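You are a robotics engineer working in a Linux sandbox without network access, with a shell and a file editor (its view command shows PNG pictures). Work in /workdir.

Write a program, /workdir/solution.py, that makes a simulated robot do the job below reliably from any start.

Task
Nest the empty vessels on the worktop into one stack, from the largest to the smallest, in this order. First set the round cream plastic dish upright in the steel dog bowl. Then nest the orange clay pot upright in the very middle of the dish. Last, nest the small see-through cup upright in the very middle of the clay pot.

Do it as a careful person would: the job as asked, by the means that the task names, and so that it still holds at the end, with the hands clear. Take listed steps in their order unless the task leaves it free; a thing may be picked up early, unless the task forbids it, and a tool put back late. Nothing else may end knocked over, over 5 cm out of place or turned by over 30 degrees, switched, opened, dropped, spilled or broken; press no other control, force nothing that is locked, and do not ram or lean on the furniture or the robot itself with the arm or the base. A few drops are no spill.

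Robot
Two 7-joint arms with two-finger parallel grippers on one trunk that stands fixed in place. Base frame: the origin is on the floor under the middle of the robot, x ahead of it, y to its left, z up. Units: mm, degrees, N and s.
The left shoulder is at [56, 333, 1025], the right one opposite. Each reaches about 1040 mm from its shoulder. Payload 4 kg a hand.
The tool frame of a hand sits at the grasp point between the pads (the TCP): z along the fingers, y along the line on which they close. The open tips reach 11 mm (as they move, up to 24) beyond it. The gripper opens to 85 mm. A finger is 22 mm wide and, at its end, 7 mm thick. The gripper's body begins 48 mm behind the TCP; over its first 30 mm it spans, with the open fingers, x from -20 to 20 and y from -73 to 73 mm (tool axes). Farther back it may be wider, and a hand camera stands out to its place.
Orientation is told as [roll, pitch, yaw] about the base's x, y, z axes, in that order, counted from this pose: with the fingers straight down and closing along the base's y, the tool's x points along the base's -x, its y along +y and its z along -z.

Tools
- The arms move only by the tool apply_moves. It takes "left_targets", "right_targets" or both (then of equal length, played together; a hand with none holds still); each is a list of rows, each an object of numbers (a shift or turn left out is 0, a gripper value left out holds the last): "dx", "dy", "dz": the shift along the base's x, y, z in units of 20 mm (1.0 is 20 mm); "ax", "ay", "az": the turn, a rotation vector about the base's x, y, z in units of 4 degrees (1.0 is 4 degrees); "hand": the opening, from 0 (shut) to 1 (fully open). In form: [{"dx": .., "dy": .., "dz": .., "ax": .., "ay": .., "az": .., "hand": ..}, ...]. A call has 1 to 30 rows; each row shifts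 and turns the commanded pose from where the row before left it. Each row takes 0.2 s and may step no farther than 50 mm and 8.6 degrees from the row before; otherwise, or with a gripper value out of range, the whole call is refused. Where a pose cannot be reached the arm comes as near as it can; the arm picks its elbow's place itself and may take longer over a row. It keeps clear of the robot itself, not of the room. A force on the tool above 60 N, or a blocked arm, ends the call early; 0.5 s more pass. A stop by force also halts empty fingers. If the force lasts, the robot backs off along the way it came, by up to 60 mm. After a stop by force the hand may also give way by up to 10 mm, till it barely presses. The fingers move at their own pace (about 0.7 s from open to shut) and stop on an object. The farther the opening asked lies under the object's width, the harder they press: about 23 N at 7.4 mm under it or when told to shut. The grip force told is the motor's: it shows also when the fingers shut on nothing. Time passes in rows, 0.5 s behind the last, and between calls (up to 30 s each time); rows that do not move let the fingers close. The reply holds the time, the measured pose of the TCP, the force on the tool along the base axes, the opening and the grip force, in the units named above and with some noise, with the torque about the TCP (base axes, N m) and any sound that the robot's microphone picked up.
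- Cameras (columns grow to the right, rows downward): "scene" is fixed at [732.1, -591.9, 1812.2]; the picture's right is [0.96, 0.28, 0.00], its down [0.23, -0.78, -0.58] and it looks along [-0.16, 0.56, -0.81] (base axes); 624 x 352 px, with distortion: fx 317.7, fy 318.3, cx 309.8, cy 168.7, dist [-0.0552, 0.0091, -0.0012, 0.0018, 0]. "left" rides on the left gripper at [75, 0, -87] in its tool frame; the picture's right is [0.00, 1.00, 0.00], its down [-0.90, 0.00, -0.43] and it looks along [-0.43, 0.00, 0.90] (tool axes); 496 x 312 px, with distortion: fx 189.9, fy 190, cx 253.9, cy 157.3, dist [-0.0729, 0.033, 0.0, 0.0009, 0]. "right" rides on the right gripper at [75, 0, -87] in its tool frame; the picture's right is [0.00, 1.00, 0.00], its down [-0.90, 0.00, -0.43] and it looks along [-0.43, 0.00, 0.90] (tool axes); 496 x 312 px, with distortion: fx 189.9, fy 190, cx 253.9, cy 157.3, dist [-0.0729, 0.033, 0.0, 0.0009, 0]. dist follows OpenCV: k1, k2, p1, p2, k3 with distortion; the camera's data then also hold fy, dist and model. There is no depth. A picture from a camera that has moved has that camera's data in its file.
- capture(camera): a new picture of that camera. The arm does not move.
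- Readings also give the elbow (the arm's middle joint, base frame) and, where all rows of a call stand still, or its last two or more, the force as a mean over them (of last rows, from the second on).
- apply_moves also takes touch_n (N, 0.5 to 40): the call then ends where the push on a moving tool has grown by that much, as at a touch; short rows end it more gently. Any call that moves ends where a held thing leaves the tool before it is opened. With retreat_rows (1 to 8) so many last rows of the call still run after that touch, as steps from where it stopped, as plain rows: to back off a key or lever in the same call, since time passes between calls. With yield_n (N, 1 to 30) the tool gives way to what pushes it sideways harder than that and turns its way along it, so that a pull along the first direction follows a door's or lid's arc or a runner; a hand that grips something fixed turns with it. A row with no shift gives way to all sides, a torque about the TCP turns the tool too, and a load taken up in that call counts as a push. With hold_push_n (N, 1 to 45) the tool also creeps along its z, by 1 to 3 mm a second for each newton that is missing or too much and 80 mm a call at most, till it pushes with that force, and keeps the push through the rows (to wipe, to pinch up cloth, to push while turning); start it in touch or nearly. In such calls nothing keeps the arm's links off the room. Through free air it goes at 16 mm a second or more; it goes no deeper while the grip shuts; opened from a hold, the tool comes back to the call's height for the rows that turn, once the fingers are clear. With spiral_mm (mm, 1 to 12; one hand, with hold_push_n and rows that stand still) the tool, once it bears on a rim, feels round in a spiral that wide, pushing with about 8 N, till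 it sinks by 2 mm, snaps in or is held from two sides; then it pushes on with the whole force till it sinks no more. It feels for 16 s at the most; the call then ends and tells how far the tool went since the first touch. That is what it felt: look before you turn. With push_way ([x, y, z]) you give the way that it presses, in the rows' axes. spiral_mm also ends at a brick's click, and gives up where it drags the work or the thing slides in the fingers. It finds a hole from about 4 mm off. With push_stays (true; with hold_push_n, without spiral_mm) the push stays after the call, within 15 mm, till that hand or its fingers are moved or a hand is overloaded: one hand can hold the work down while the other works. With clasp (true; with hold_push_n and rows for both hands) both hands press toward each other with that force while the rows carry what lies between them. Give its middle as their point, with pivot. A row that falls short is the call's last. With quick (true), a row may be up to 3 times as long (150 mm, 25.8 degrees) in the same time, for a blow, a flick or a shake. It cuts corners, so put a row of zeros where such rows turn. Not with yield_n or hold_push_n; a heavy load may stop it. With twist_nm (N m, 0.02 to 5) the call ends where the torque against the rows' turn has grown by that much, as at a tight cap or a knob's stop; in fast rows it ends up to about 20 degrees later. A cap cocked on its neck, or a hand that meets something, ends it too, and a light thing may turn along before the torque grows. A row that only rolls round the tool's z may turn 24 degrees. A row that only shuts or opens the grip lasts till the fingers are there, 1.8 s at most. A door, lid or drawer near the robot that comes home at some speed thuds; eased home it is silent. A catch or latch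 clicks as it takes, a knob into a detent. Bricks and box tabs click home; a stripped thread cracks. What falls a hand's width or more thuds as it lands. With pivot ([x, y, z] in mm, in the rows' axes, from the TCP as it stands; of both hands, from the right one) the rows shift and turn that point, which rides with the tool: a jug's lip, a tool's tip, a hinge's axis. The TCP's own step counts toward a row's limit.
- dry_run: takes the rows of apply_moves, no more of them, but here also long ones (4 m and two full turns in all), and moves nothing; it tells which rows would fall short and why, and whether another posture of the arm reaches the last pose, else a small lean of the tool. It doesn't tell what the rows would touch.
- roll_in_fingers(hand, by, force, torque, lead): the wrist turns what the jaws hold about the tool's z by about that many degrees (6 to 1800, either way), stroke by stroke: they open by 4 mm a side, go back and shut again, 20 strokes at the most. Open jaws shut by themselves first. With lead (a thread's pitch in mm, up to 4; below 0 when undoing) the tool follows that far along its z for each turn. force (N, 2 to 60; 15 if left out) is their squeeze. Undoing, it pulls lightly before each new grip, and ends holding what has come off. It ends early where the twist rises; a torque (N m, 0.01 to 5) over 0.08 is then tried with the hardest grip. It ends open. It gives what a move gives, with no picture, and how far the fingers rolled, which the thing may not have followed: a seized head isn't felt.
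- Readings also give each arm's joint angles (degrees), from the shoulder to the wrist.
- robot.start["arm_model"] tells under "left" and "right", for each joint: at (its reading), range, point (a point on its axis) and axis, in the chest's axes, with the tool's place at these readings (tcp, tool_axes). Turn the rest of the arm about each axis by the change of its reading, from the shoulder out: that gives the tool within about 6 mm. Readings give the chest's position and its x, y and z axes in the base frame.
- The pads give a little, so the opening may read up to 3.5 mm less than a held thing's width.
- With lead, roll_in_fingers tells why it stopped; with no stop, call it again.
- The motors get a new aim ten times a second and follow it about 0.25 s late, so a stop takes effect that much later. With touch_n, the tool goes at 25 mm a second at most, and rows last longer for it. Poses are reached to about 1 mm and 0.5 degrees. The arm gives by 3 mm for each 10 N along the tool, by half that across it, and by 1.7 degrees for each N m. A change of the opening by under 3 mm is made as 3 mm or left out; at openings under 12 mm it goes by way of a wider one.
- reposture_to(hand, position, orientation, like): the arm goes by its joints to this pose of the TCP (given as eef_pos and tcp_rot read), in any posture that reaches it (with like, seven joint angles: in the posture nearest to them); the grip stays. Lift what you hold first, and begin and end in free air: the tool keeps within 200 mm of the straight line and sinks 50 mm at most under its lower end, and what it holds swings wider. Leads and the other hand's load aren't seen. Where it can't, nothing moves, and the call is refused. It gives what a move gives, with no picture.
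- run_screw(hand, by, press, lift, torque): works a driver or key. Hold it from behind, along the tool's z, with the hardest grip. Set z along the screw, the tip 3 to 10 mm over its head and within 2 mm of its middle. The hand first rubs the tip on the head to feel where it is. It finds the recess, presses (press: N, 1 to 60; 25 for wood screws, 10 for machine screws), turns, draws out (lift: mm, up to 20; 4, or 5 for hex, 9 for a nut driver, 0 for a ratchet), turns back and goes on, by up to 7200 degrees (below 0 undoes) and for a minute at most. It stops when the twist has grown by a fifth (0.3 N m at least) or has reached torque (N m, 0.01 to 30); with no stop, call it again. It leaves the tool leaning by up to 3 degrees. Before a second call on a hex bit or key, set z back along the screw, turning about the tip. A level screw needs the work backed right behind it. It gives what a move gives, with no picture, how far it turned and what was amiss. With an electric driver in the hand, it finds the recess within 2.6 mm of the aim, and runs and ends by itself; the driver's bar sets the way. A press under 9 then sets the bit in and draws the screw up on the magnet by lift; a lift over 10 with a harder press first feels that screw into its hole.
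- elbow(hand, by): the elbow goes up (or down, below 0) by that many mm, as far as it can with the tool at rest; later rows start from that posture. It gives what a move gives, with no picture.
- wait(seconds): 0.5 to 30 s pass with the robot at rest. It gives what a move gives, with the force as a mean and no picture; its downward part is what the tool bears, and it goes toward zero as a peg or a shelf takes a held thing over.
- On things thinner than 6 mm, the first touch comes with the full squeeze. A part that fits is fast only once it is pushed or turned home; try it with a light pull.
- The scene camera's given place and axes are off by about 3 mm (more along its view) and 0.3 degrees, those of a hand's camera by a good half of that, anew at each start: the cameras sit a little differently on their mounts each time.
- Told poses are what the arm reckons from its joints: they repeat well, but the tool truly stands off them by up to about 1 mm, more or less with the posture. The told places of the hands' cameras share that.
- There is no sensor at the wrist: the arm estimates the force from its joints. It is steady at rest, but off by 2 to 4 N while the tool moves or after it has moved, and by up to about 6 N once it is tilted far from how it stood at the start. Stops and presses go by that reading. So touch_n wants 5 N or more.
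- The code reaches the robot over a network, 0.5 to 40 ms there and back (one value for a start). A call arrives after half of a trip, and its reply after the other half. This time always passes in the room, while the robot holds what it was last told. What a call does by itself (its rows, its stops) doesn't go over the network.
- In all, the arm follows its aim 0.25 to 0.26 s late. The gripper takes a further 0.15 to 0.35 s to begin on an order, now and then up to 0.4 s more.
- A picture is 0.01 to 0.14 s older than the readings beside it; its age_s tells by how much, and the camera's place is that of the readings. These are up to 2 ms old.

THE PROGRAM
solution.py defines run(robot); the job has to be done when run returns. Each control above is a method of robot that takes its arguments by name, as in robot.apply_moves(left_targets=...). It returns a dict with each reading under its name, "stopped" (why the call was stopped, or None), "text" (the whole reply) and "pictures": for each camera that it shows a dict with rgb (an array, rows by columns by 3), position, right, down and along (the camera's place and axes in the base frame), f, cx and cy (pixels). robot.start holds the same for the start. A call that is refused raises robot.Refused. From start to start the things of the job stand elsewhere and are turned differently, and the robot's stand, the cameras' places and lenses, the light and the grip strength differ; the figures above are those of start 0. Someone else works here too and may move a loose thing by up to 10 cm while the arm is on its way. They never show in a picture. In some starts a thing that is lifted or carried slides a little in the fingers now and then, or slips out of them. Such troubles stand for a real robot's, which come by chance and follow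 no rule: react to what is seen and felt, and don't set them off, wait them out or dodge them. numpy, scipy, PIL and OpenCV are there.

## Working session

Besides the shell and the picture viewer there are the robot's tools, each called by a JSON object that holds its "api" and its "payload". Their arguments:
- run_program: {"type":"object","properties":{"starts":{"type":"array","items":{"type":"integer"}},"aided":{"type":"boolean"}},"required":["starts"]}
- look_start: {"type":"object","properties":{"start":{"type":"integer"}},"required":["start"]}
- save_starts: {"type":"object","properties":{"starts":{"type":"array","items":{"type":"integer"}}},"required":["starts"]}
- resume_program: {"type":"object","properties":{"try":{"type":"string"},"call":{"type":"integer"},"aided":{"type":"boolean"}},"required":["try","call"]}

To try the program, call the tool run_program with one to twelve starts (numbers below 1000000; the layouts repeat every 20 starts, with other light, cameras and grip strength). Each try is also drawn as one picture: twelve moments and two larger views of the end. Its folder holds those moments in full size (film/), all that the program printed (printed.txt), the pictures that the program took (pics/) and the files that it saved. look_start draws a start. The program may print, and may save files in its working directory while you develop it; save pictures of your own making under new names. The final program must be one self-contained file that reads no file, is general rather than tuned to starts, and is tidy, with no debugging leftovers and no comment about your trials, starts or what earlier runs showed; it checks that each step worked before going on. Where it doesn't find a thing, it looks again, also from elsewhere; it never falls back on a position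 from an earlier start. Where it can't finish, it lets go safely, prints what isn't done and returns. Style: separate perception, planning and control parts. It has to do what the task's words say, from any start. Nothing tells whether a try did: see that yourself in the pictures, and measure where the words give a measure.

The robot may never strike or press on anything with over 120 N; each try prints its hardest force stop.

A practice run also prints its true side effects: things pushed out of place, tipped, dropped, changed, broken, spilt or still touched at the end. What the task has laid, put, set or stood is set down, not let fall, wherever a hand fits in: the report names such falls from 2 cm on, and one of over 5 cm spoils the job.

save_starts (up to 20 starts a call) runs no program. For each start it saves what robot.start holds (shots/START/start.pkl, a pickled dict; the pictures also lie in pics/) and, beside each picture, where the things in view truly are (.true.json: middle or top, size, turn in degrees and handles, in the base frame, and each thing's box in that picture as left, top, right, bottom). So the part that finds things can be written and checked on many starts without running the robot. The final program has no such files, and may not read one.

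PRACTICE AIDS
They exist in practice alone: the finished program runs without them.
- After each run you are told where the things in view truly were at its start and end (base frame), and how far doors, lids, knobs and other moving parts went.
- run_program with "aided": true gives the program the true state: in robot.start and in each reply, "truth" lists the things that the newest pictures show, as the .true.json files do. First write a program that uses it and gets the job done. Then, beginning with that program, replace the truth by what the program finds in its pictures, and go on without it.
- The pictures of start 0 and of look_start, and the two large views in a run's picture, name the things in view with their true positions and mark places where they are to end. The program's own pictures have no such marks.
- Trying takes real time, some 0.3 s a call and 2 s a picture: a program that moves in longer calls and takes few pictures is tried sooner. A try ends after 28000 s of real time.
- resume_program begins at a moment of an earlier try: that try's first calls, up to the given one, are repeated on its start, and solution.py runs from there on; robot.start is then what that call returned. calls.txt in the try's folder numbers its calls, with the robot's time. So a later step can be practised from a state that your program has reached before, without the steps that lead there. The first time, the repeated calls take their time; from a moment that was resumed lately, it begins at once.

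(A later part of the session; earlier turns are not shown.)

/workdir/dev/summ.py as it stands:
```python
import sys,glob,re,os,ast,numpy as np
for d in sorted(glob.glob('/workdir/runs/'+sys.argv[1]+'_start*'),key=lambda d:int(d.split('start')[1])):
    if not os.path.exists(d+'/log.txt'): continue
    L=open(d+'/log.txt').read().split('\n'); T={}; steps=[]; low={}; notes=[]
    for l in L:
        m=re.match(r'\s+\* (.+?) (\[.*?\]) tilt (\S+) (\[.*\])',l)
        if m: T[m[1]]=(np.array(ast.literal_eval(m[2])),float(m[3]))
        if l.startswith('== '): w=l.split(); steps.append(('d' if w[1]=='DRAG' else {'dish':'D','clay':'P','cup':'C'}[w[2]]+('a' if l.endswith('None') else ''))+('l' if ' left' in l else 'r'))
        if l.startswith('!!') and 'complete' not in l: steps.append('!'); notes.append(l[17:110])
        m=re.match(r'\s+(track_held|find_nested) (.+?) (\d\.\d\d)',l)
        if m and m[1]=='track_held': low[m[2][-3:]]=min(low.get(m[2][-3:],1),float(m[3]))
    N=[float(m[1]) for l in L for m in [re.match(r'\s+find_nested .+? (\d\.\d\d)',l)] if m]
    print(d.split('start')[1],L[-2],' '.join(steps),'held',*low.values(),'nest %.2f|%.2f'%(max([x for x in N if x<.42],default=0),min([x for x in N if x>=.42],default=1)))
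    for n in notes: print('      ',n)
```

{"api": "run_program", "payload": {"starts": [42,43,44,45,46,47,48,49,50,51], "aided": true}}

```text
start 42: the program ran to its end; ended at 393 s after 191 calls; force stops 0; side effects: none; picture: runs/013_start42/film.png
truly, at the start (base frame, mm): soaking dish middle [795.0, 275.0, 934.0], turned -90.0 degrees; dog bowl middle [497.0, -232.0, 937.0], turned -100.0 degrees; clay pot middle [506.0, 159.0, 950.0], turned 168.0 degrees; dosing cup middle [700.0, 54.0, 939.0], turned 87.0 degrees; washer programme dial middle [405.0, -106.0, 809.0], turned to 0.0 degrees (shut 0.0, open 315.0); iron plug middle [674.0, 301.0, 925.0], turned -140.0 degrees; washer start key middle [404.0, -196.0, 796.0], slid to -0.0 (shut 0.0, open 2.0); soap drawer middle [482.0, 257.0, 790.0], slid to 0.0 (shut 0.0, open 190.0); washer delay key middle [403.0, 0.0, 790.0], slid to -0.0 (shut 0.0, open 2.0); washer temperature key middle [403.0, 126.0, 790.0], slid to -0.0 (shut 0.0, open 2.0); washer extra rinse key middle [403.0, 48.0, 790.0], slid to -0.0 (shut 0.0, open 2.0); iron cord middle [757.0, 326.0, 991.0]; washer spin key middle [403.0, 91.0, 790.0], slid to -0.0 (shut 0.0, open 2.0)
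truly, at the end (base frame, mm): soaking dish middle [493.0, -224.0, 938.0], turned -86.0 degrees; dog bowl middle [495.0, -232.0, 937.0], turned -100.0 degrees; clay pot middle [494.0, -224.0, 958.0], turned 166.0 degrees; dosing cup middle [494.0, -224.0, 951.0], turned 82.0 degrees
truly, parts that move: washer programme dial turns from 0 (shut) to 315 (open) degrees: 0 at the start, 0 to 0 on the way, 0 at the end; washer start key slides from 0 (shut) to 2 (open) mm: -0 at the start, -0 to -0 on the way, -0 at the end; soap drawer slides from 0 (shut) to 190 (open) mm: 0 at the start, 0 to 0 on the way, 0 at the end; washer delay key slides from 0 (shut) to 2 (open) mm: -0 at the start, -0 to -0 on the way, -0 at the end; washer temperature key slides from 0 (shut) to 2 (open) mm: -0 at the start, -0 to -0 on the way, -0 at the end; washer extra rinse key slides from 0 (shut) to 2 (open) mm: -0 at the start, -0 to -0 on the way, -0 at the end; washer spin key slides from 0 (shut) to 2 (open) mm: -0 at the start, -0 to -0 on the way, -0 at the end; black iron heat dial turns from 0 (shut) to 240 (open) degrees: 0 at the start, 0 to 0 on the way, 0 at the end
Looking again: the left arm was held up: stopped (left hand): the arm was blocked; the commanded pose is now t
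Looking again: no way to get at the dish is found.
Looking again: the cup is not where the hand should hold it.
Looking again: the cup is not at the fingers.
The stack is complete.

start 43: the program ran to its end; ended at 1112 s after 488 calls; force stops 0; side effects: none; picture: runs/013_start43/film.png
truly, at the start (base frame, mm): soaking dish middle [795.0, 275.0, 934.0], turned -90.0 degrees; dog bowl middle [511.0, -113.0, 937.0], turned -109.0 degrees; clay pot middle [467.0, 216.0, 950.0], turned -61.0 degrees; dosing cup middle [773.0, 19.0, 939.0], turned 114.0 degrees; washer programme dial middle [405.0, -106.0, 809.0], turned to 0.0 degrees (shut 0.0, open 315.0); washer delay key middle [403.0, 0.0, 790.0], slid to -0.0 (shut 0.0, open 2.0); washer extra rinse key middle [403.0, 48.0, 790.0], slid to -0.0 (shut 0.0, open 2.0)
truly, at the end (base frame, mm): soaking dish middle [795.0, 275.0, 934.0], turned -90.0 degrees; dog bowl middle [511.0, -113.0, 937.0], turned -109.0 degrees; clay pot middle [467.0, 216.0, 950.0], turned -61.0 degrees; dosing cup middle [773.0, 19.0, 939.0], turned 114.0 degrees
truly, parts that move: washer programme dial turns from 0 (shut) to 315 (open) degrees: 0 at the start, 0 to 0 on the way, 0 at the end; washer delay key slides from 0 (shut) to 2 (open) mm: -0 at the start, -0 to -0 on the way, -0 at the end; washer extra rinse key slides from 0 (shut) to 2 (open) mm: -0 at the start, -0 to -0 on the way, -0 at the end; washer spin key slides from 0 (shut) to 2 (open) mm: -0 at the start, -0 to -0 on the way, -0 at the end; washer temperature key slides from 0 (shut) to 2 (open) mm: -0 at the start, -0 to -0 on the way, -0 at the end; washer start key slides from 0 (shut) to 2 (open) mm: -0 at the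 start, -0 to -0 on the way, -0 at the end; black iron heat dial turns from 0 (shut) to 240 (open) degrees: 0 at the start, 0 to 0 on the way, 0 at the end; soap drawer slides from 0 (shut) to 190 (open) mm: 0 at the start, 0 to 0 on the way, 0 at the end
Looking again: the dish is not at the fingers.
Looking again: the dish is not at the fingers.
Looking again: the dish is not at the fingers.
Looking again: the dish is not at the fingers.
Looking again: the dish is not at the fingers.
Looking again: the dish is not at the fingers.
Looking again: the dish is not at the fingers.
Looking again: the dish is not at the fingers.
Looking again: the dish is not at the fingers.
Looking again: the dish is not at the fingers.
Looking again: the dish is not at the fingers.
Looking again: the dish is not at the fingers.
Looking again: the dish is not at the fingers.
Looking again: the dish is not at the fingers.
Looking again: the dish is not at the fingers.
Looking again: the dish is not at the fingers.
Looking again: the dish is not at the fingers.
Looking again: the dish is not at the fingers.
Looking again: the dish is not at the fingers.
Looking again: the dish is not at the fingers.
Looking again: the dish is not at the fingers.
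Looking again: the dish is not at the fingers.
Looking again: the dish is not at the fingers.
Looking again: the dish is not at the fingers.
Not done: the dish is not nested.

start 44: the program ran to its end; ended at 320 s after 159 calls; force stops 0; side effects: none; picture: runs/013_start44/film.png
truly, at the start (base frame, mm): soaking dish middle [695.0, 275.0, 934.0], turned -90.0 degrees; dog bowl middle [506.0, -251.0, 937.0], turned -60.0 degrees; clay pot middle [558.0, 134.0, 950.0], turned 98.0 degrees; dosing cup middle [680.0, 55.0, 939.0], turned 1.0 degrees; washer programme dial middle [305.0, -106.0, 809.0], turned to 0.0 degrees (shut 0.0, open 315.0); washer delay key middle [303.0, 0.0, 790.0], slid to -0.0 (shut 0.0, open 2.0); washer start key middle [304.0, -196.0, 796.0], slid to -0.0 (shut 0.0, open 2.0); washer extra rinse key middle [303.0, 48.0, 790.0], slid to -0.0 (shut 0.0, open 2.0); iron plug middle [574.0, 301.0, 925.0], turned -140.0 degrees; washer spin key middle [303.0, 91.0, 790.0], slid to -0.0 (shut 0.0, open 2.0); iron cord middle [657.0, 326.0, 991.0]; washer temperature key middle [303.0, 126.0, 790.0], slid to -0.0 (shut 0.0, open 2.0)
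truly, at the end (base frame, mm): soaking dish middle [502.0, -252.0, 938.0], turned -67.0 degrees; dog bowl middle [504.0, -251.0, 937.0], turned -60.0 degrees; clay pot middle [506.0, -252.0, 958.0], turned 87.0 degrees; dosing cup middle [507.0, -252.0, 951.0], turned -10.0 degrees; iron cord middle [657.0, 326.0, 991.0]; iron plug middle [574.0, 301.0, 925.0], turned -140.0 degrees
truly, parts that move: washer programme dial turns from 0 (shut) to 315 (open) degrees: 0 at the start, 0 to 0 on the way, 0 at the end; washer delay key slides from 0 (shut) to 2 (open) mm: -0 at the start, -0 to -0 on the way, -0 at the end; washer start key slides from 0 (shut) to 2 (open) mm: -0 at the start, -0 to -0 on the way, -0 at the end; washer extra rinse key slides from 0 (shut) to 2 (open) mm: -0 at the start, -0 to -0 on the way, -0 at the end; washer spin key slides from 0 (shut) to 2 (open) mm: -0 at the start, -0 to -0 on the way, -0 at the end; washer temperature key slides from 0 (shut) to 2 (open) mm: -0 at the start, -0 to -0 on the way, -0 at the end; black iron heat dial turns from 0 (shut) to 240 (open) degrees: 0 at the start, 0 to 0 on the way, 0 at the end; left tiled wall socket switch turns from -10 (shut) to 10 (open) degrees: -10 at the start, -10 to -10 on the way, -10 at the end
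The stack is complete.

start 45: the program ran to its end; ended at 295 s after 152 calls; force stops 0; side effects: none; picture: runs/013_start45/film.png
truly, at the start (base frame, mm): soaking dish middle [795.0, 225.0, 934.0], turned -90.0 degrees; dog bowl middle [646.0, -315.0, 937.0], turned 144.0 degrees; clay pot middle [616.0, 19.0, 950.0], turned 13.0 degrees; dosing cup middle [670.0, -94.0, 939.0], turned 152.0 degrees; washer programme dial middle [405.0, -156.0, 809.0], turned to 0.0 degrees (shut 0.0, open 315.0); washer start key middle [404.0, -246.0, 796.0], slid to -0.0 (shut 0.0, open 2.0); washer temperature key middle [403.0, 76.0, 790.0], slid to -0.0 (shut 0.0, open 2.0); washer delay key middle [403.0, -50.0, 790.0], slid to -0.0 (shut 0.0, open 2.0); washer spin key middle [403.0, 41.0, 790.0], slid to -0.0 (shut 0.0, open 2.0); soap drawer middle [482.0, 207.0, 790.0], slid to 0.0 (shut 0.0, open 190.0); washer extra rinse key middle [403.0, -2.0, 790.0], slid to -0.0 (shut 0.0, open 2.0); iron plug middle [674.0, 252.0, 925.0], turned -140.0 degrees
truly, at the end (base frame, mm): soaking dish middle [643.0, -318.0, 938.0], turned -92.0 degrees; dog bowl middle [645.0, -316.0, 937.0], turned 144.0 degrees; clay pot middle [647.0, -322.0, 958.0], turned 9.0 degrees; dosing cup middle [648.0, -322.0, 951.0], turned 153.0 degrees
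truly, parts that move: washer programme dial turns from 0 (shut) to 315 (open) degrees: 0 at the start, 0 to 0 on the way, 0 at the end; washer start key slides from 0 (shut) to 2 (open) mm: -0 at the start, -0 to -0 on the way, -0 at the end; washer temperature key slides from 0 (shut) to 2 (open) mm: -0 at the start, -0 to -0 on the way, -0 at the end; washer delay key slides from 0 (shut) to 2 (open) mm: -0 at the start, -0 to -0 on the way, -0 at the end; washer spin key slides from 0 (shut) to 2 (open) mm: -0 at the start, -0 to -0 on the way, -0 at the end; soap drawer slides from 0 (shut) to 190 (open) mm: 0 at the start, 0 to 0 on the way, 0 at the end; washer extra rinse key slides from 0 (shut) to 2 (open) mm: -0 at the start, -0 to -0 on the way, -0 at the end; black iron heat dial turns from 0 (shut) to 240 (open) degrees: 0 at the start, 0 to 0 on the way, 0 at the end
Looking again: the cup or something near it has been moved.
The stack is complete.

start 46: the program ran to its end; ended at 729 s after 289 calls; force stops 0; side effects: none; picture: runs/013_start46/film.png
truly, at the start (base frame, mm): soaking dish middle [745.0, 275.0, 934.0], turned -90.0 degrees; dog bowl middle [533.0, -252.0, 937.0], turned 8.0 degrees; clay pot middle [629.0, 75.0, 950.0], turned -168.0 degrees; dosing cup middle [707.0, -136.0, 939.0], turned -164.0 degrees; washer programme dial middle [355.0, -106.0, 809.0], turned to 0.0 degrees (shut 0.0, open 315.0); washer start key middle [354.0, -196.0, 796.0], slid to -0.0 (shut 0.0, open 2.0); washer temperature key middle [353.0, 126.0, 790.0], slid to -0.0 (shut 0.0, open 2.0); washer spin key middle [353.0, 91.0, 790.0], slid to -0.0 (shut 0.0, open 2.0); washer delay key middle [353.0, 0.0, 790.0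], slid to -0.0 (shut 0.0, open 2.0); iron plug middle [624.0, 301.0, 925.0], turned -140.0 degrees; soap drawer middle [432.0, 257.0, 790.0], slid to 0.0 (shut 0.0, open 190.0); washer extra rinse key middle [353.0, 48.0, 790.0], slid to -0.0 (shut 0.0, open 2.0); iron cord middle [707.0, 326.0, 991.0]
truly, at the end (base frame, mm): soaking dish middle [745.0, 275.0, 934.0], turned -90.0 degrees; dog bowl middle [533.0, -252.0, 937.0], turned 8.0 degrees; clay pot middle [589.0, 21.0, 950.0], turned -171.0 degrees; dosing cup middle [707.0, -136.0, 939.0], turned -164.0 degrees
truly, parts that move: washer programme dial turns from 0 (shut) to 315 (open) degrees: 0 at the start, 0 to 0 on the way, 0 at the end; washer start key slides from 0 (shut) to 2 (open) mm: -0 at the start, -0 to -0 on the way, -0 at the end; washer temperature key slides from 0 (shut) to 2 (open) mm: -0 at the start, -0 to -0 on the way, -0 at the end; washer spin key slides from 0 (shut) to 2 (open) mm: -0 at the start, -0 to -0 on the way, -0 at the end; washer delay key slides from 0 (shut) to 2 (open) mm: -0 at the start, -0 to -0 on the way, -0 at the end; soap drawer slides from 0 (shut) to 190 (open) mm: 0 at the start, 0 to 0 on the way, 0 at the end; washer extra rinse key slides from 0 (shut) to 2 (open) mm: -0 at the start, -0 to -0 on the way, -0 at the end; black iron heat dial turns from 0 (shut) to 240 (open) degrees: 0 at the start, 0 to 0 on the way, 0 at the end
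Looking again: no way to get at the dish is found.
Looking again: no way to get at the dish is found.
Looking again: no way to get at the dish is found.
Looking again: no way to get at the dish is found.
Looking again: no way to get at the dish is found.
Looking again: no way to get at the dish is found.
Looking again: no way to get at the dish is found.
Looking again: no way to get at the dish is found.
Looking again: no way to get at the dish is found.
Looking again: no way to get at the dish is found.
Looking again: no way to get at the dish is found.
Looking again: no way to get at the dish is found.
Looking again: no way to get at the dish is found.
Looking again: no way to get at the dish is found.
Looking again: no way to get at the dish is found.
Looking again: no way to get at the dish is found.
Looking again: no way to get at the dish is found.
Looking again: no way to get at the dish is found.
Looking again: no way to get at the dish is found.
Looking again: no way to get at the dish is found.
Looking again: no way to get at the dish is found.
Looking again: no way to get at the dish is found.
Looking again: no way to get at the dish is found.
Not done: the dish is not nested.

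start 47: the program ran to its end; ended at 1549 s after 567 calls; force stops 0; side effects: none; picture: runs/013_start47/film.png
truly, at the start (base frame, mm): soaking dish middle [795.0, 225.0, 934.0], turned -90.0 degrees; dog bowl middle [646.0, -231.0, 937.0], turned -11.0 degrees; clay pot middle [694.0, 68.0, 950.0], turned -80.0 degrees; dosing cup middle [773.0, -45.0, 939.0], turned -34.0 degrees; washer programme dial middle [405.0, -156.0, 809.0], turned to 0.0 degrees (shut 0.0, open 315.0); iron plug middle [674.0, 251.0, 925.0], turned -140.0 degrees; washer delay key middle [403.0, -50.0, 790.0], slid to -0.0 (shut 0.0, open 2.0); soap drawer middle [482.0, 207.0, 790.0], slid to 0.0 (shut 0.0, open 190.0); iron cord middle [757.0, 276.0, 991.0]; washer extra rinse key middle [403.0, -2.0, 790.0], slid to -0.0 (shut 0.0, open 2.0); washer start key middle [404.0, -246.0, 796.0], slid to -0.0 (shut 0.0, open 2.0); washer temperature key middle [403.0, 76.0, 790.0], slid to -0.0 (shut 0.0, open 2.0); washer spin key middle [403.0, 41.0, 790.0], slid to -0.0 (shut 0.0, open 2.0)
truly, at the end (base frame, mm): soaking dish middle [651.0, -231.0, 938.0], turned -84.0 degrees; dog bowl middle [646.0, -231.0, 937.0], turned -11.0 degrees; clay pot middle [648.0, -223.0, 958.0], turned -83.0 degrees; dosing cup middle [773.0, -45.0, 939.0], turned -34.0 degrees
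truly, parts that move: washer programme dial turns from 0 (shut) to 315 (open) degrees: 0 at the start, 0 to 0 on the way, 0 at the end; washer delay key slides from 0 (shut) to 2 (open) mm: -0 at the start, -0 to -0 on the way, -0 at the end; soap drawer slides from 0 (shut) to 190 (open) mm: 0 at the start, 0 to 0 on the way, 0 at the end; washer extra rinse key slides from 0 (shut) to 2 (open) mm: -0 at the start, -0 to -0 on the way, -0 at the end; washer start key slides from 0 (shut) to 2 (open) mm: -0 at the start, -0 to -0 on the way, -0 at the end; washer temperature key slides from 0 (shut) to 2 (open) mm: -0 at the start, -0 to -0 on the way, -0 at the end; washer spin key slides from 0 (shut) to 2 (open) mm: -0 at the start, -0 to -0 on the way, -0 at the end; black iron heat dial turns from 0 (shut) to 240 (open) degrees: 0 at the start, 0 to 0 on the way, 0 at the end
Looking again: the dog bowl does not show under the dish.
Looking again: the dog bowl does not show under the dish.
Looking again: the dish is nowhere to be seen.
Looking again: the dish is nowhere to be seen.
Looking again: the dish is nowhere to be seen.
Looking again: the dish is nowhere to be seen.
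Looking again: the dish is nowhere to be seen.
Looking again: the dish is nowhere to be seen.
Looking again: the dish is nowhere to be seen.
Looking again: the dish is nowhere to be seen.
Looking again: the dish is nowhere to be seen.
Looking again: the dish is nowhere to be seen.
Looking again: the dish is nowhere to be seen.
Looking again: the dish is nowhere to be seen.
Looking again: the dish is nowhere to be seen.
Looking again: the dish is nowhere to be seen.
Looking again: the dish is nowhere to be seen.
Looking again: the dish is nowhere to be seen.
Looking again: the dish is nowhere to be seen.
Looking again: the dish is nowhere to be seen.
Looking again: the dish is nowhere to be seen.
Not done: the clay pot is not nested.

start 48: the program ran to its end; ended at 374 s after 180 calls; force stops 0; side effects: none; picture: runs/013_start48/film.png
truly, at the start (base frame, mm): soaking dish middle [745.0, 225.0, 934.0], turned -90.0 degrees; dog bowl middle [483.0, -213.0, 937.0], turned 9.0 degrees; clay pot middle [589.0, 47.0, 950.0], turned -180.0 degrees; dosing cup middle [722.0, 23.0, 939.0], turned -149.0 degrees; iron plug middle [624.0, 252.0, 925.0], turned -140.0 degrees; iron cord middle [707.0, 277.0, 991.0]; washer programme dial middle [355.0, -156.0, 809.0], turned to 0.0 degrees (shut 0.0, open 315.0); washer delay key middle [353.0, -50.0, 790.0], slid to -0.0 (shut 0.0, open 2.0); soap drawer middle [432.0, 207.0, 790.0], slid to 0.0 (shut 0.0, open 190.0); washer extra rinse key middle [353.0, -2.0, 790.0], slid to -0.0 (shut 0.0, open 2.0); washer start key middle [354.0, -246.0, 796.0], slid to -0.0 (shut 0.0, open 2.0); washer spin key middle [353.0, 41.0, 790.0], slid to -0.0 (shut 0.0, open 2.0); washer temperature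 key middle [353.0, 76.0, 790.0], slid to -0.0 (shut 0.0, open 2.0)
truly, at the end (base frame, mm): soaking dish middle [482.0, -213.0, 938.0], turned -79.0 degrees; dog bowl middle [483.0, -213.0, 937.0], turned 9.0 degrees; clay pot middle [482.0, -212.0, 958.0], turned 179.0 degrees; dosing cup middle [482.0, -212.0, 951.0], turned -137.0 degrees
truly, parts that move: washer programme dial turns from 0 (shut) to 315 (open) degrees: 0 at the start, 0 to 0 on the way, 0 at the end; washer delay key slides from 0 (shut) to 2 (open) mm: -0 at the start, -0 to -0 on the way, -0 at the end; soap drawer slides from 0 (shut) to 190 (open) mm: 0 at the start, 0 to 0 on the way, 0 at the end; washer extra rinse key slides from 0 (shut) to 2 (open) mm: -0 at the start, -0 to -0 on the way, -0 at the end; washer start key slides from 0 (shut) to 2 (open) mm: -0 at the start, -0 to -0 on the way, -0 at the end; washer spin key slides from 0 (shut) to 2 (open) mm: -0 at the start, -0 to -0 on the way, -0 at the end; washer temperature key slides from 0 (shut) to 2 (open) mm: -0 at the start, -0 to -0 on the way, -0 at the end; black iron heat dial turns from 0 (shut) to 240 (open) degrees: 0 at the start, 0 to 0 on the way, 0 at the end
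Looking again: the cup or something near it has been moved.
solution.py:385: RuntimeWarning: divide by zero encountered in divide
  facing = np.arccos(np.clip((vessel.foot_radius + vessel.flare * z) / np.hypot(x, y), -1, 1))
The stack is complete.

start 49: the program ran to its end; ended at 253 s after 130 calls; force stops 0; side effects: none; picture: runs/013_start49/film.png
truly, at the start (base frame, mm): soaking dish middle [745.0, 225.0, 934.0], turned -90.0 degrees; dog bowl middle [469.0, -176.0, 937.0], turned -37.0 degrees; clay pot middle [524.0, 44.0, 950.0], turned -54.0 degrees; dosing cup middle [716.0, -225.0, 939.0], turned 129.0 degrees; iron plug middle [624.0, 251.0, 925.0], turned -140.0 degrees; iron cord middle [707.0, 276.0, 991.0]; washer programme dial middle [355.0, -156.0, 809.0], turned to 0.0 degrees (shut 0.0, open 315.0); soap drawer middle [432.0, 207.0, 790.0], slid to 0.0 (shut 0.0, open 190.0); washer delay key middle [353.0, -50.0, 790.0], slid to -0.0 (shut 0.0, open 2.0); washer start key middle [354.0, -246.0, 796.0], slid to -0.0 (shut 0.0, open 2.0); washer extra rinse key middle [353.0, -2.0, 790.0], slid to -0.0 (shut 0.0, open 2.0); washer temperature key middle [353.0, 76.0, 790.0], slid to -0.0 (shut 0.0, open 2.0); washer spin key middle [353.0, 41.0, 790.0], slid to -0.0 (shut 0.0, open 2.0)
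truly, at the end (base frame, mm): soaking dish middle [468.0, -175.0, 938.0], turned -82.0 degrees; dog bowl middle [469.0, -176.0, 937.0], turned -37.0 degrees; clay pot middle [470.0, -175.0, 958.0], turned -49.0 degrees; dosing cup middle [470.0, -175.0, 951.0], turned 128.0 degrees
truly, parts that move: washer programme dial turns from 0 (shut) to 315 (open) degrees: 0 at the start, 0 to 0 on the way, 0 at the end; soap drawer slides from 0 (shut) to 190 (open) mm: 0 at the start, 0 to 0 on the way, 0 at the end; washer delay key slides from 0 (shut) to 2 (open) mm: -0 at the start, -0 to -0 on the way, -0 at the end; washer start key slides from 0 (shut) to 2 (open) mm: -0 at the start, -0 to -0 on the way, -0 at the end; washer extra rinse key slides from 0 (shut) to 2 (open) mm: -0 at the start, -0 to -0 on the way, -0 at the end; washer temperature key slides from 0 (shut) to 2 (open) mm: -0 at the start, -0 to -0 on the way, -0 at the end; washer spin key slides from 0 (shut) to 2 (open) mm: -0 at the start, -0 to -0 on the way, -0 at the end; black iron heat dial turns from 0 (shut) to 240 (open) degrees: 0 at the start, 0 to 0 on the way, 0 at the end
The stack is complete.

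start 50: the program ran to its end; ended at 275 s after 135 calls; force stops 0; side effects: none; picture: runs/013_start50/film.png
truly, at the start (base frame, mm): soaking dish middle [695.0, 275.0, 934.0], turned -90.0 degrees; dog bowl middle [645.0, -237.0, 937.0], turned -177.0 degrees; clay pot middle [573.0, -46.0, 950.0], turned -14.0 degrees; dosing cup middle [565.0, 105.0, 939.0], turned 161.0 degrees; iron plug middle [574.0, 301.0, 925.0], turned -140.0 degrees; washer programme dial middle [305.0, -106.0, 809.0], turned to 0.0 degrees (shut 0.0, open 315.0); washer temperature key middle [303.0, 126.0, 790.0], slid to -0.0 (shut 0.0, open 2.0); iron cord middle [657.0, 326.0, 991.0]; washer spin key middle [303.0, 91.0, 790.0], slid to -0.0 (shut 0.0, open 2.0); washer extra rinse key middle [303.0, 48.0, 790.0], slid to -0.0 (shut 0.0, open 2.0); soap drawer middle [382.0, 257.0, 790.0], slid to 0.0 (shut 0.0, open 190.0); washer delay key middle [303.0, 0.0, 790.0], slid to -0.0 (shut 0.0, open 2.0); washer start key middle [304.0, -196.0, 796.0], slid to -0.0 (shut 0.0, open 2.0)
truly, at the end (base frame, mm): soaking dish middle [644.0, -237.0, 938.0], turned -88.0 degrees; dog bowl middle [645.0, -237.0, 937.0], turned -177.0 degrees; clay pot middle [646.0, -237.0, 958.0], turned -12.0 degrees; dosing cup middle [646.0, -237.0, 951.0], turned 160.0 degrees; iron cord middle [657.0, 326.0, 991.0]; iron plug middle [574.0, 301.0, 925.0], turned -140.0 degrees
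truly, parts that move: washer programme dial turns from 0 (shut) to 315 (open) degrees: 0 at the start, 0 to 0 on the way, 0 at the end; washer temperature key slides from 0 (shut) to 2 (open) mm: -0 at the start, -0 to -0 on the way, -0 at the end; washer spin key slides from 0 (shut) to 2 (open) mm: -0 at the start, -0 to -0 on the way, -0 at the end; washer extra rinse key slides from 0 (shut) to 2 (open) mm: -0 at the start, -0 to -0 on the way, -0 at the end; soap drawer slides from 0 (shut) to 190 (open) mm: 0 at the start, 0 to 0 on the way, 0 at the end; washer delay key slides from 0 (shut) to 2 (open) mm: -0 at the start, -0 to -0 on the way, -0 at the end; washer start key slides from 0 (shut) to 2 (open) mm: -0 at the start, -0 to -0 on the way, -0 at the end; washer spur switch turns from -10 (shut) to 10 (open) degrees: 10 at the start, 10 to 10 on the way, 10 at the end
The stack is complete.

start 51: the program ran to its end; ended at 244 s after 128 calls; force stops 0; side effects: none; picture: runs/013_start51/film.png
truly, at the start (base frame, mm): soaking dish middle [845.0, 325.0, 934.0], turned -90.0 degrees; dog bowl middle [547.0, -111.0, 937.0], turned 99.0 degrees; clay pot middle [546.0, 92.0, 950.0], turned -151.0 degrees; dosing cup middle [758.0, 113.0, 939.0], turned 61.0 degrees; washer temperature key middle [453.0, 176.0, 790.0], slid to -0.0 (shut 0.0, open 2.0); washer programme dial middle [455.0, -56.0, 809.0], turned to 0.0 degrees (shut 0.0, open 315.0); washer spin key middle [453.0, 141.0, 790.0], slid to -0.0 (shut 0.0, open 2.0); soap drawer middle [532.0, 307.0, 790.0], slid to 0.0 (shut 0.0, open 190.0); washer extra rinse key middle [453.0, 98.0, 790.0], slid to -0.0 (shut 0.0, open 2.0); washer start key middle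 [454.0, -146.0, 796.0], slid to -0.0 (shut 0.0, open 2.0); iron plug middle [724.0, 351.0, 925.0], turned -140.0 degrees
truly, at the end (base frame, mm): soaking dish middle [546.0, -110.0, 938.0], turned -90.0 degrees; dog bowl middle [547.0, -111.0, 937.0], turned 99.0 degrees; clay pot middle [546.0, -115.0, 958.0], turned -143.0 degrees; dosing cup middle [546.0, -115.0, 951.0], turned 53.0 degrees
truly, parts that move: washer temperature key slides from 0 (shut) to 2 (open) mm: -0 at the start, -0 to -0 on the way, -0 at the end; washer programme dial turns from 0 (shut) to 315 (open) degrees: 0 at the start, 0 to 0 on the way, 0 at the end; washer spin key slides from 0 (shut) to 2 (open) mm: -0 at the start, -0 to -0 on the way, -0 at the end; soap drawer slides from 0 (shut) to 190 (open) mm: 0 at the start, 0 to 0 on the way, 0 at the end; washer extra rinse key slides from 0 (shut) to 2 (open) mm: -0 at the start, -0 to -0 on the way, -0 at the end; washer start key slides from 0 (shut) to 2 (open) mm: -0 at the start, -0 to -0 on the way, -0 at the end; washer delay key slides from 0 (shut) to 2 (open) mm: -0 at the start, -0 to -0 on the way, -0 at the end; black iron heat dial turns from 0 (shut) to 240 (open) degrees: 0 at the start, 0 to 0 on the way, 0 at the end
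The stack is complete.
```

```bash
cd /workdir/dev; python3 summ.py 013
```

```text
42 END 392.7 ! dl Dl ! Pr Cl ! Cl ! Cr held 0.42 0.64 0.29 nest 0.20|0.59
        the left arm was held up: stopped (left hand): the arm was blocked; the commanded pose is no
        no way to get at the dish is found.
        the cup is not where the hand should hold it.
        the cup is not at the fingers.
43 END 1111.9 dl ! dl ! dl ! dl ! dl ! dl ! dl ! dl ! dl ! dl ! dl ! dl ! dl ! dl ! dl ! dl ! dl ! dl ! dl ! dl ! dl ! dl ! dl ! dl ! ! held nest 0.21|1.00
        the dish is not at the fingers.
        the dish is not at the fingers.
        the dish is not at the fingers.
        the dish is not at the fingers.
        the dish is not at the fingers.
        the dish is not at the fingers.
        the dish is not at the fingers.
        the dish is not at the fingers.
        the dish is not at the fingers.
        the dish is not at the fingers.
        the dish is not at the fingers.
        the dish is not at the fingers.
        the dish is not at the fingers.
        the dish is not at the fingers.
        the dish is not at the fingers.
        the dish is not at the fingers.
        the dish is not at the fingers.
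        the dish is not at the fingers.
        the dish is not at the fingers.
        the dish is not at the fingers.
        the dish is not at the fingers.
        the dish is not at the fingers.
        the dish is not at the fingers.
        the dish is not at the fingers.
       dish is not nested.
44 END 319.7 dr dl Dl Pr Cr held 0.45 0.66 0.55 nest 0.19|0.61
45 END 294.8 dr Dr Pr Cr ! Cr held 0.38 0.62 0.36 nest 0.19|0.62
        the cup or something near it has been moved.
46 END 729.1 Pal ! ! ! ! ! ! ! ! ! ! ! ! ! ! ! ! ! ! ! ! ! ! ! ! held 0.6 nest 0.21|1.00
        no way to get at the dish is found.
        no way to get at the dish is found.
        no way to get at the dish is found.
        no way to get at the dish is found.
        no way to get at the dish is found.
        no way to get at the dish is found.
        no way to get at the dish is found.
        no way to get at the dish is found.
        no way to get at the dish is found.
        no way to get at the dish is found.
        no way to get at the dish is found.
        no way to get at the dish is found.
        no way to get at the dish is found.
        no way to get at the dish is found.
        no way to get at the dish is found.
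        no way to get at the dish is found.
        no way to get at the dish is found.
        no way to get at the dish is found.
        no way to get at the dish is found.
        no way to get at the dish is found.
        no way to get at the dish is found.
        no way to get at the dish is found.
        no way to get at the dish is found.
       dish is not nested.
47 END 1548.8 dr Dr ! Dr ! Dar Dr Pr ! ! ! ! ! ! ! ! ! ! ! ! ! ! ! ! ! ! ! ! held 0.3 0.55 nest 0.38|0.67
        the dog bowl does not show under the dish.
        the dog bowl does not show under the dish.
        the dish is nowhere to be seen.
        the dish is nowhere to be seen.
        the dish is nowhere to be seen.
        the dish is nowhere to be seen.
        the dish is nowhere to be seen.
        the dish is nowhere to be seen.
        the dish is nowhere to be seen.
        the dish is nowhere to be seen.
        the dish is nowhere to be seen.
        the dish is nowhere to be seen.
        the dish is nowhere to be seen.
        the dish is nowhere to be seen.
        the dish is nowhere to be seen.
        the dish is nowhere to be seen.
        the dish is nowhere to be seen.
        the dish is nowhere to be seen.
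        the dish is nowhere to be seen.
        the dish is nowhere to be seen.
        the dish is nowhere to be seen.
       clay pot is not nested.
48 END 374.3 Cal ! dr Dl Pr Car Cl held 0.51 0.74 0.51 nest 0.19|0.63
        the cup or something near it has been moved.
49 END 253.2 dr Dl Pr Cr held 0.47 0.6 0.36 nest 0.19|0.60
50 END 275.3 dr Dr Pr Cr held 0.45 0.55 0.39 nest 0.20|0.67
51 END 243.7 dl Dl Pl Cl held 0.53 0.79 0.63 nest 0.22|0.68
```

```bash
cd /workdir && ls dev dev/parts runs | head -100 && wc -l dev/parts/* && cat dev/build.sh
```

```text
dev:
aided_job.py
base.py
belief.py
build.sh
camu.py
colours.py
common.py
cordS.npy
data.py
e1.py
e2.py
e3.py
e4.py
e5.py
k0.py
m1.py
m2.py
m3.py
m4.py
mont.py
parts
parts_v1
pdev.py
polar.py
slides.py
snaps.py
spy_tail.py
summ.py
t_bowl0.py
t_cal.py
t_cord.py
t_cord0.py
t_edge.py
t_held.py
t_lip.py
t_local.py
t_out.py
t_rel.py
t_scene.py
tplan.py

dev/parts:
00_head.py
10_geom.py
15_room.py
20_perception.py
30_plan.py
40_control.py
50_job.py

runs:
002_start0
003_start0
004_start0
005_start0
006_start19
007_start17
008_start0
009_start0
010_start1
010_start2
010_start3
010_start4
010_start5
010_start6
010_start7
010_start8
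011_start29
011_start30
011_start31
011_start32
011_start33
011_start34
011_start35
011_start36
011_start37
011_start38
011_start39
012_start40
012_start41
013_start42
013_start43
013_start44
013_start45
013_start46
013_start47
013_start48
013_start49
013_start50
013_start51
  103 dev/parts/00_head.py
  111 dev/parts/10_geom.py
  110 dev/parts/15_room.py
  284 dev/parts/20_perception.py
  309 dev/parts/30_plan.py
   94 dev/parts/40_control.py
  288 dev/parts/50_job.py
 1299 total
#!/bin/bash
cd /workdir
if [ "$1" = aided ]; then cat dev/parts/00* dev/parts/10* dev/parts/30* dev/parts/40* dev/aided_job.py > solution.py
elif [ "$1" = spy ]; then cat dev/parts/*.py dev/spy_tail.py > solution.py
else cat dev/parts/*.py > solution.py; fi
```

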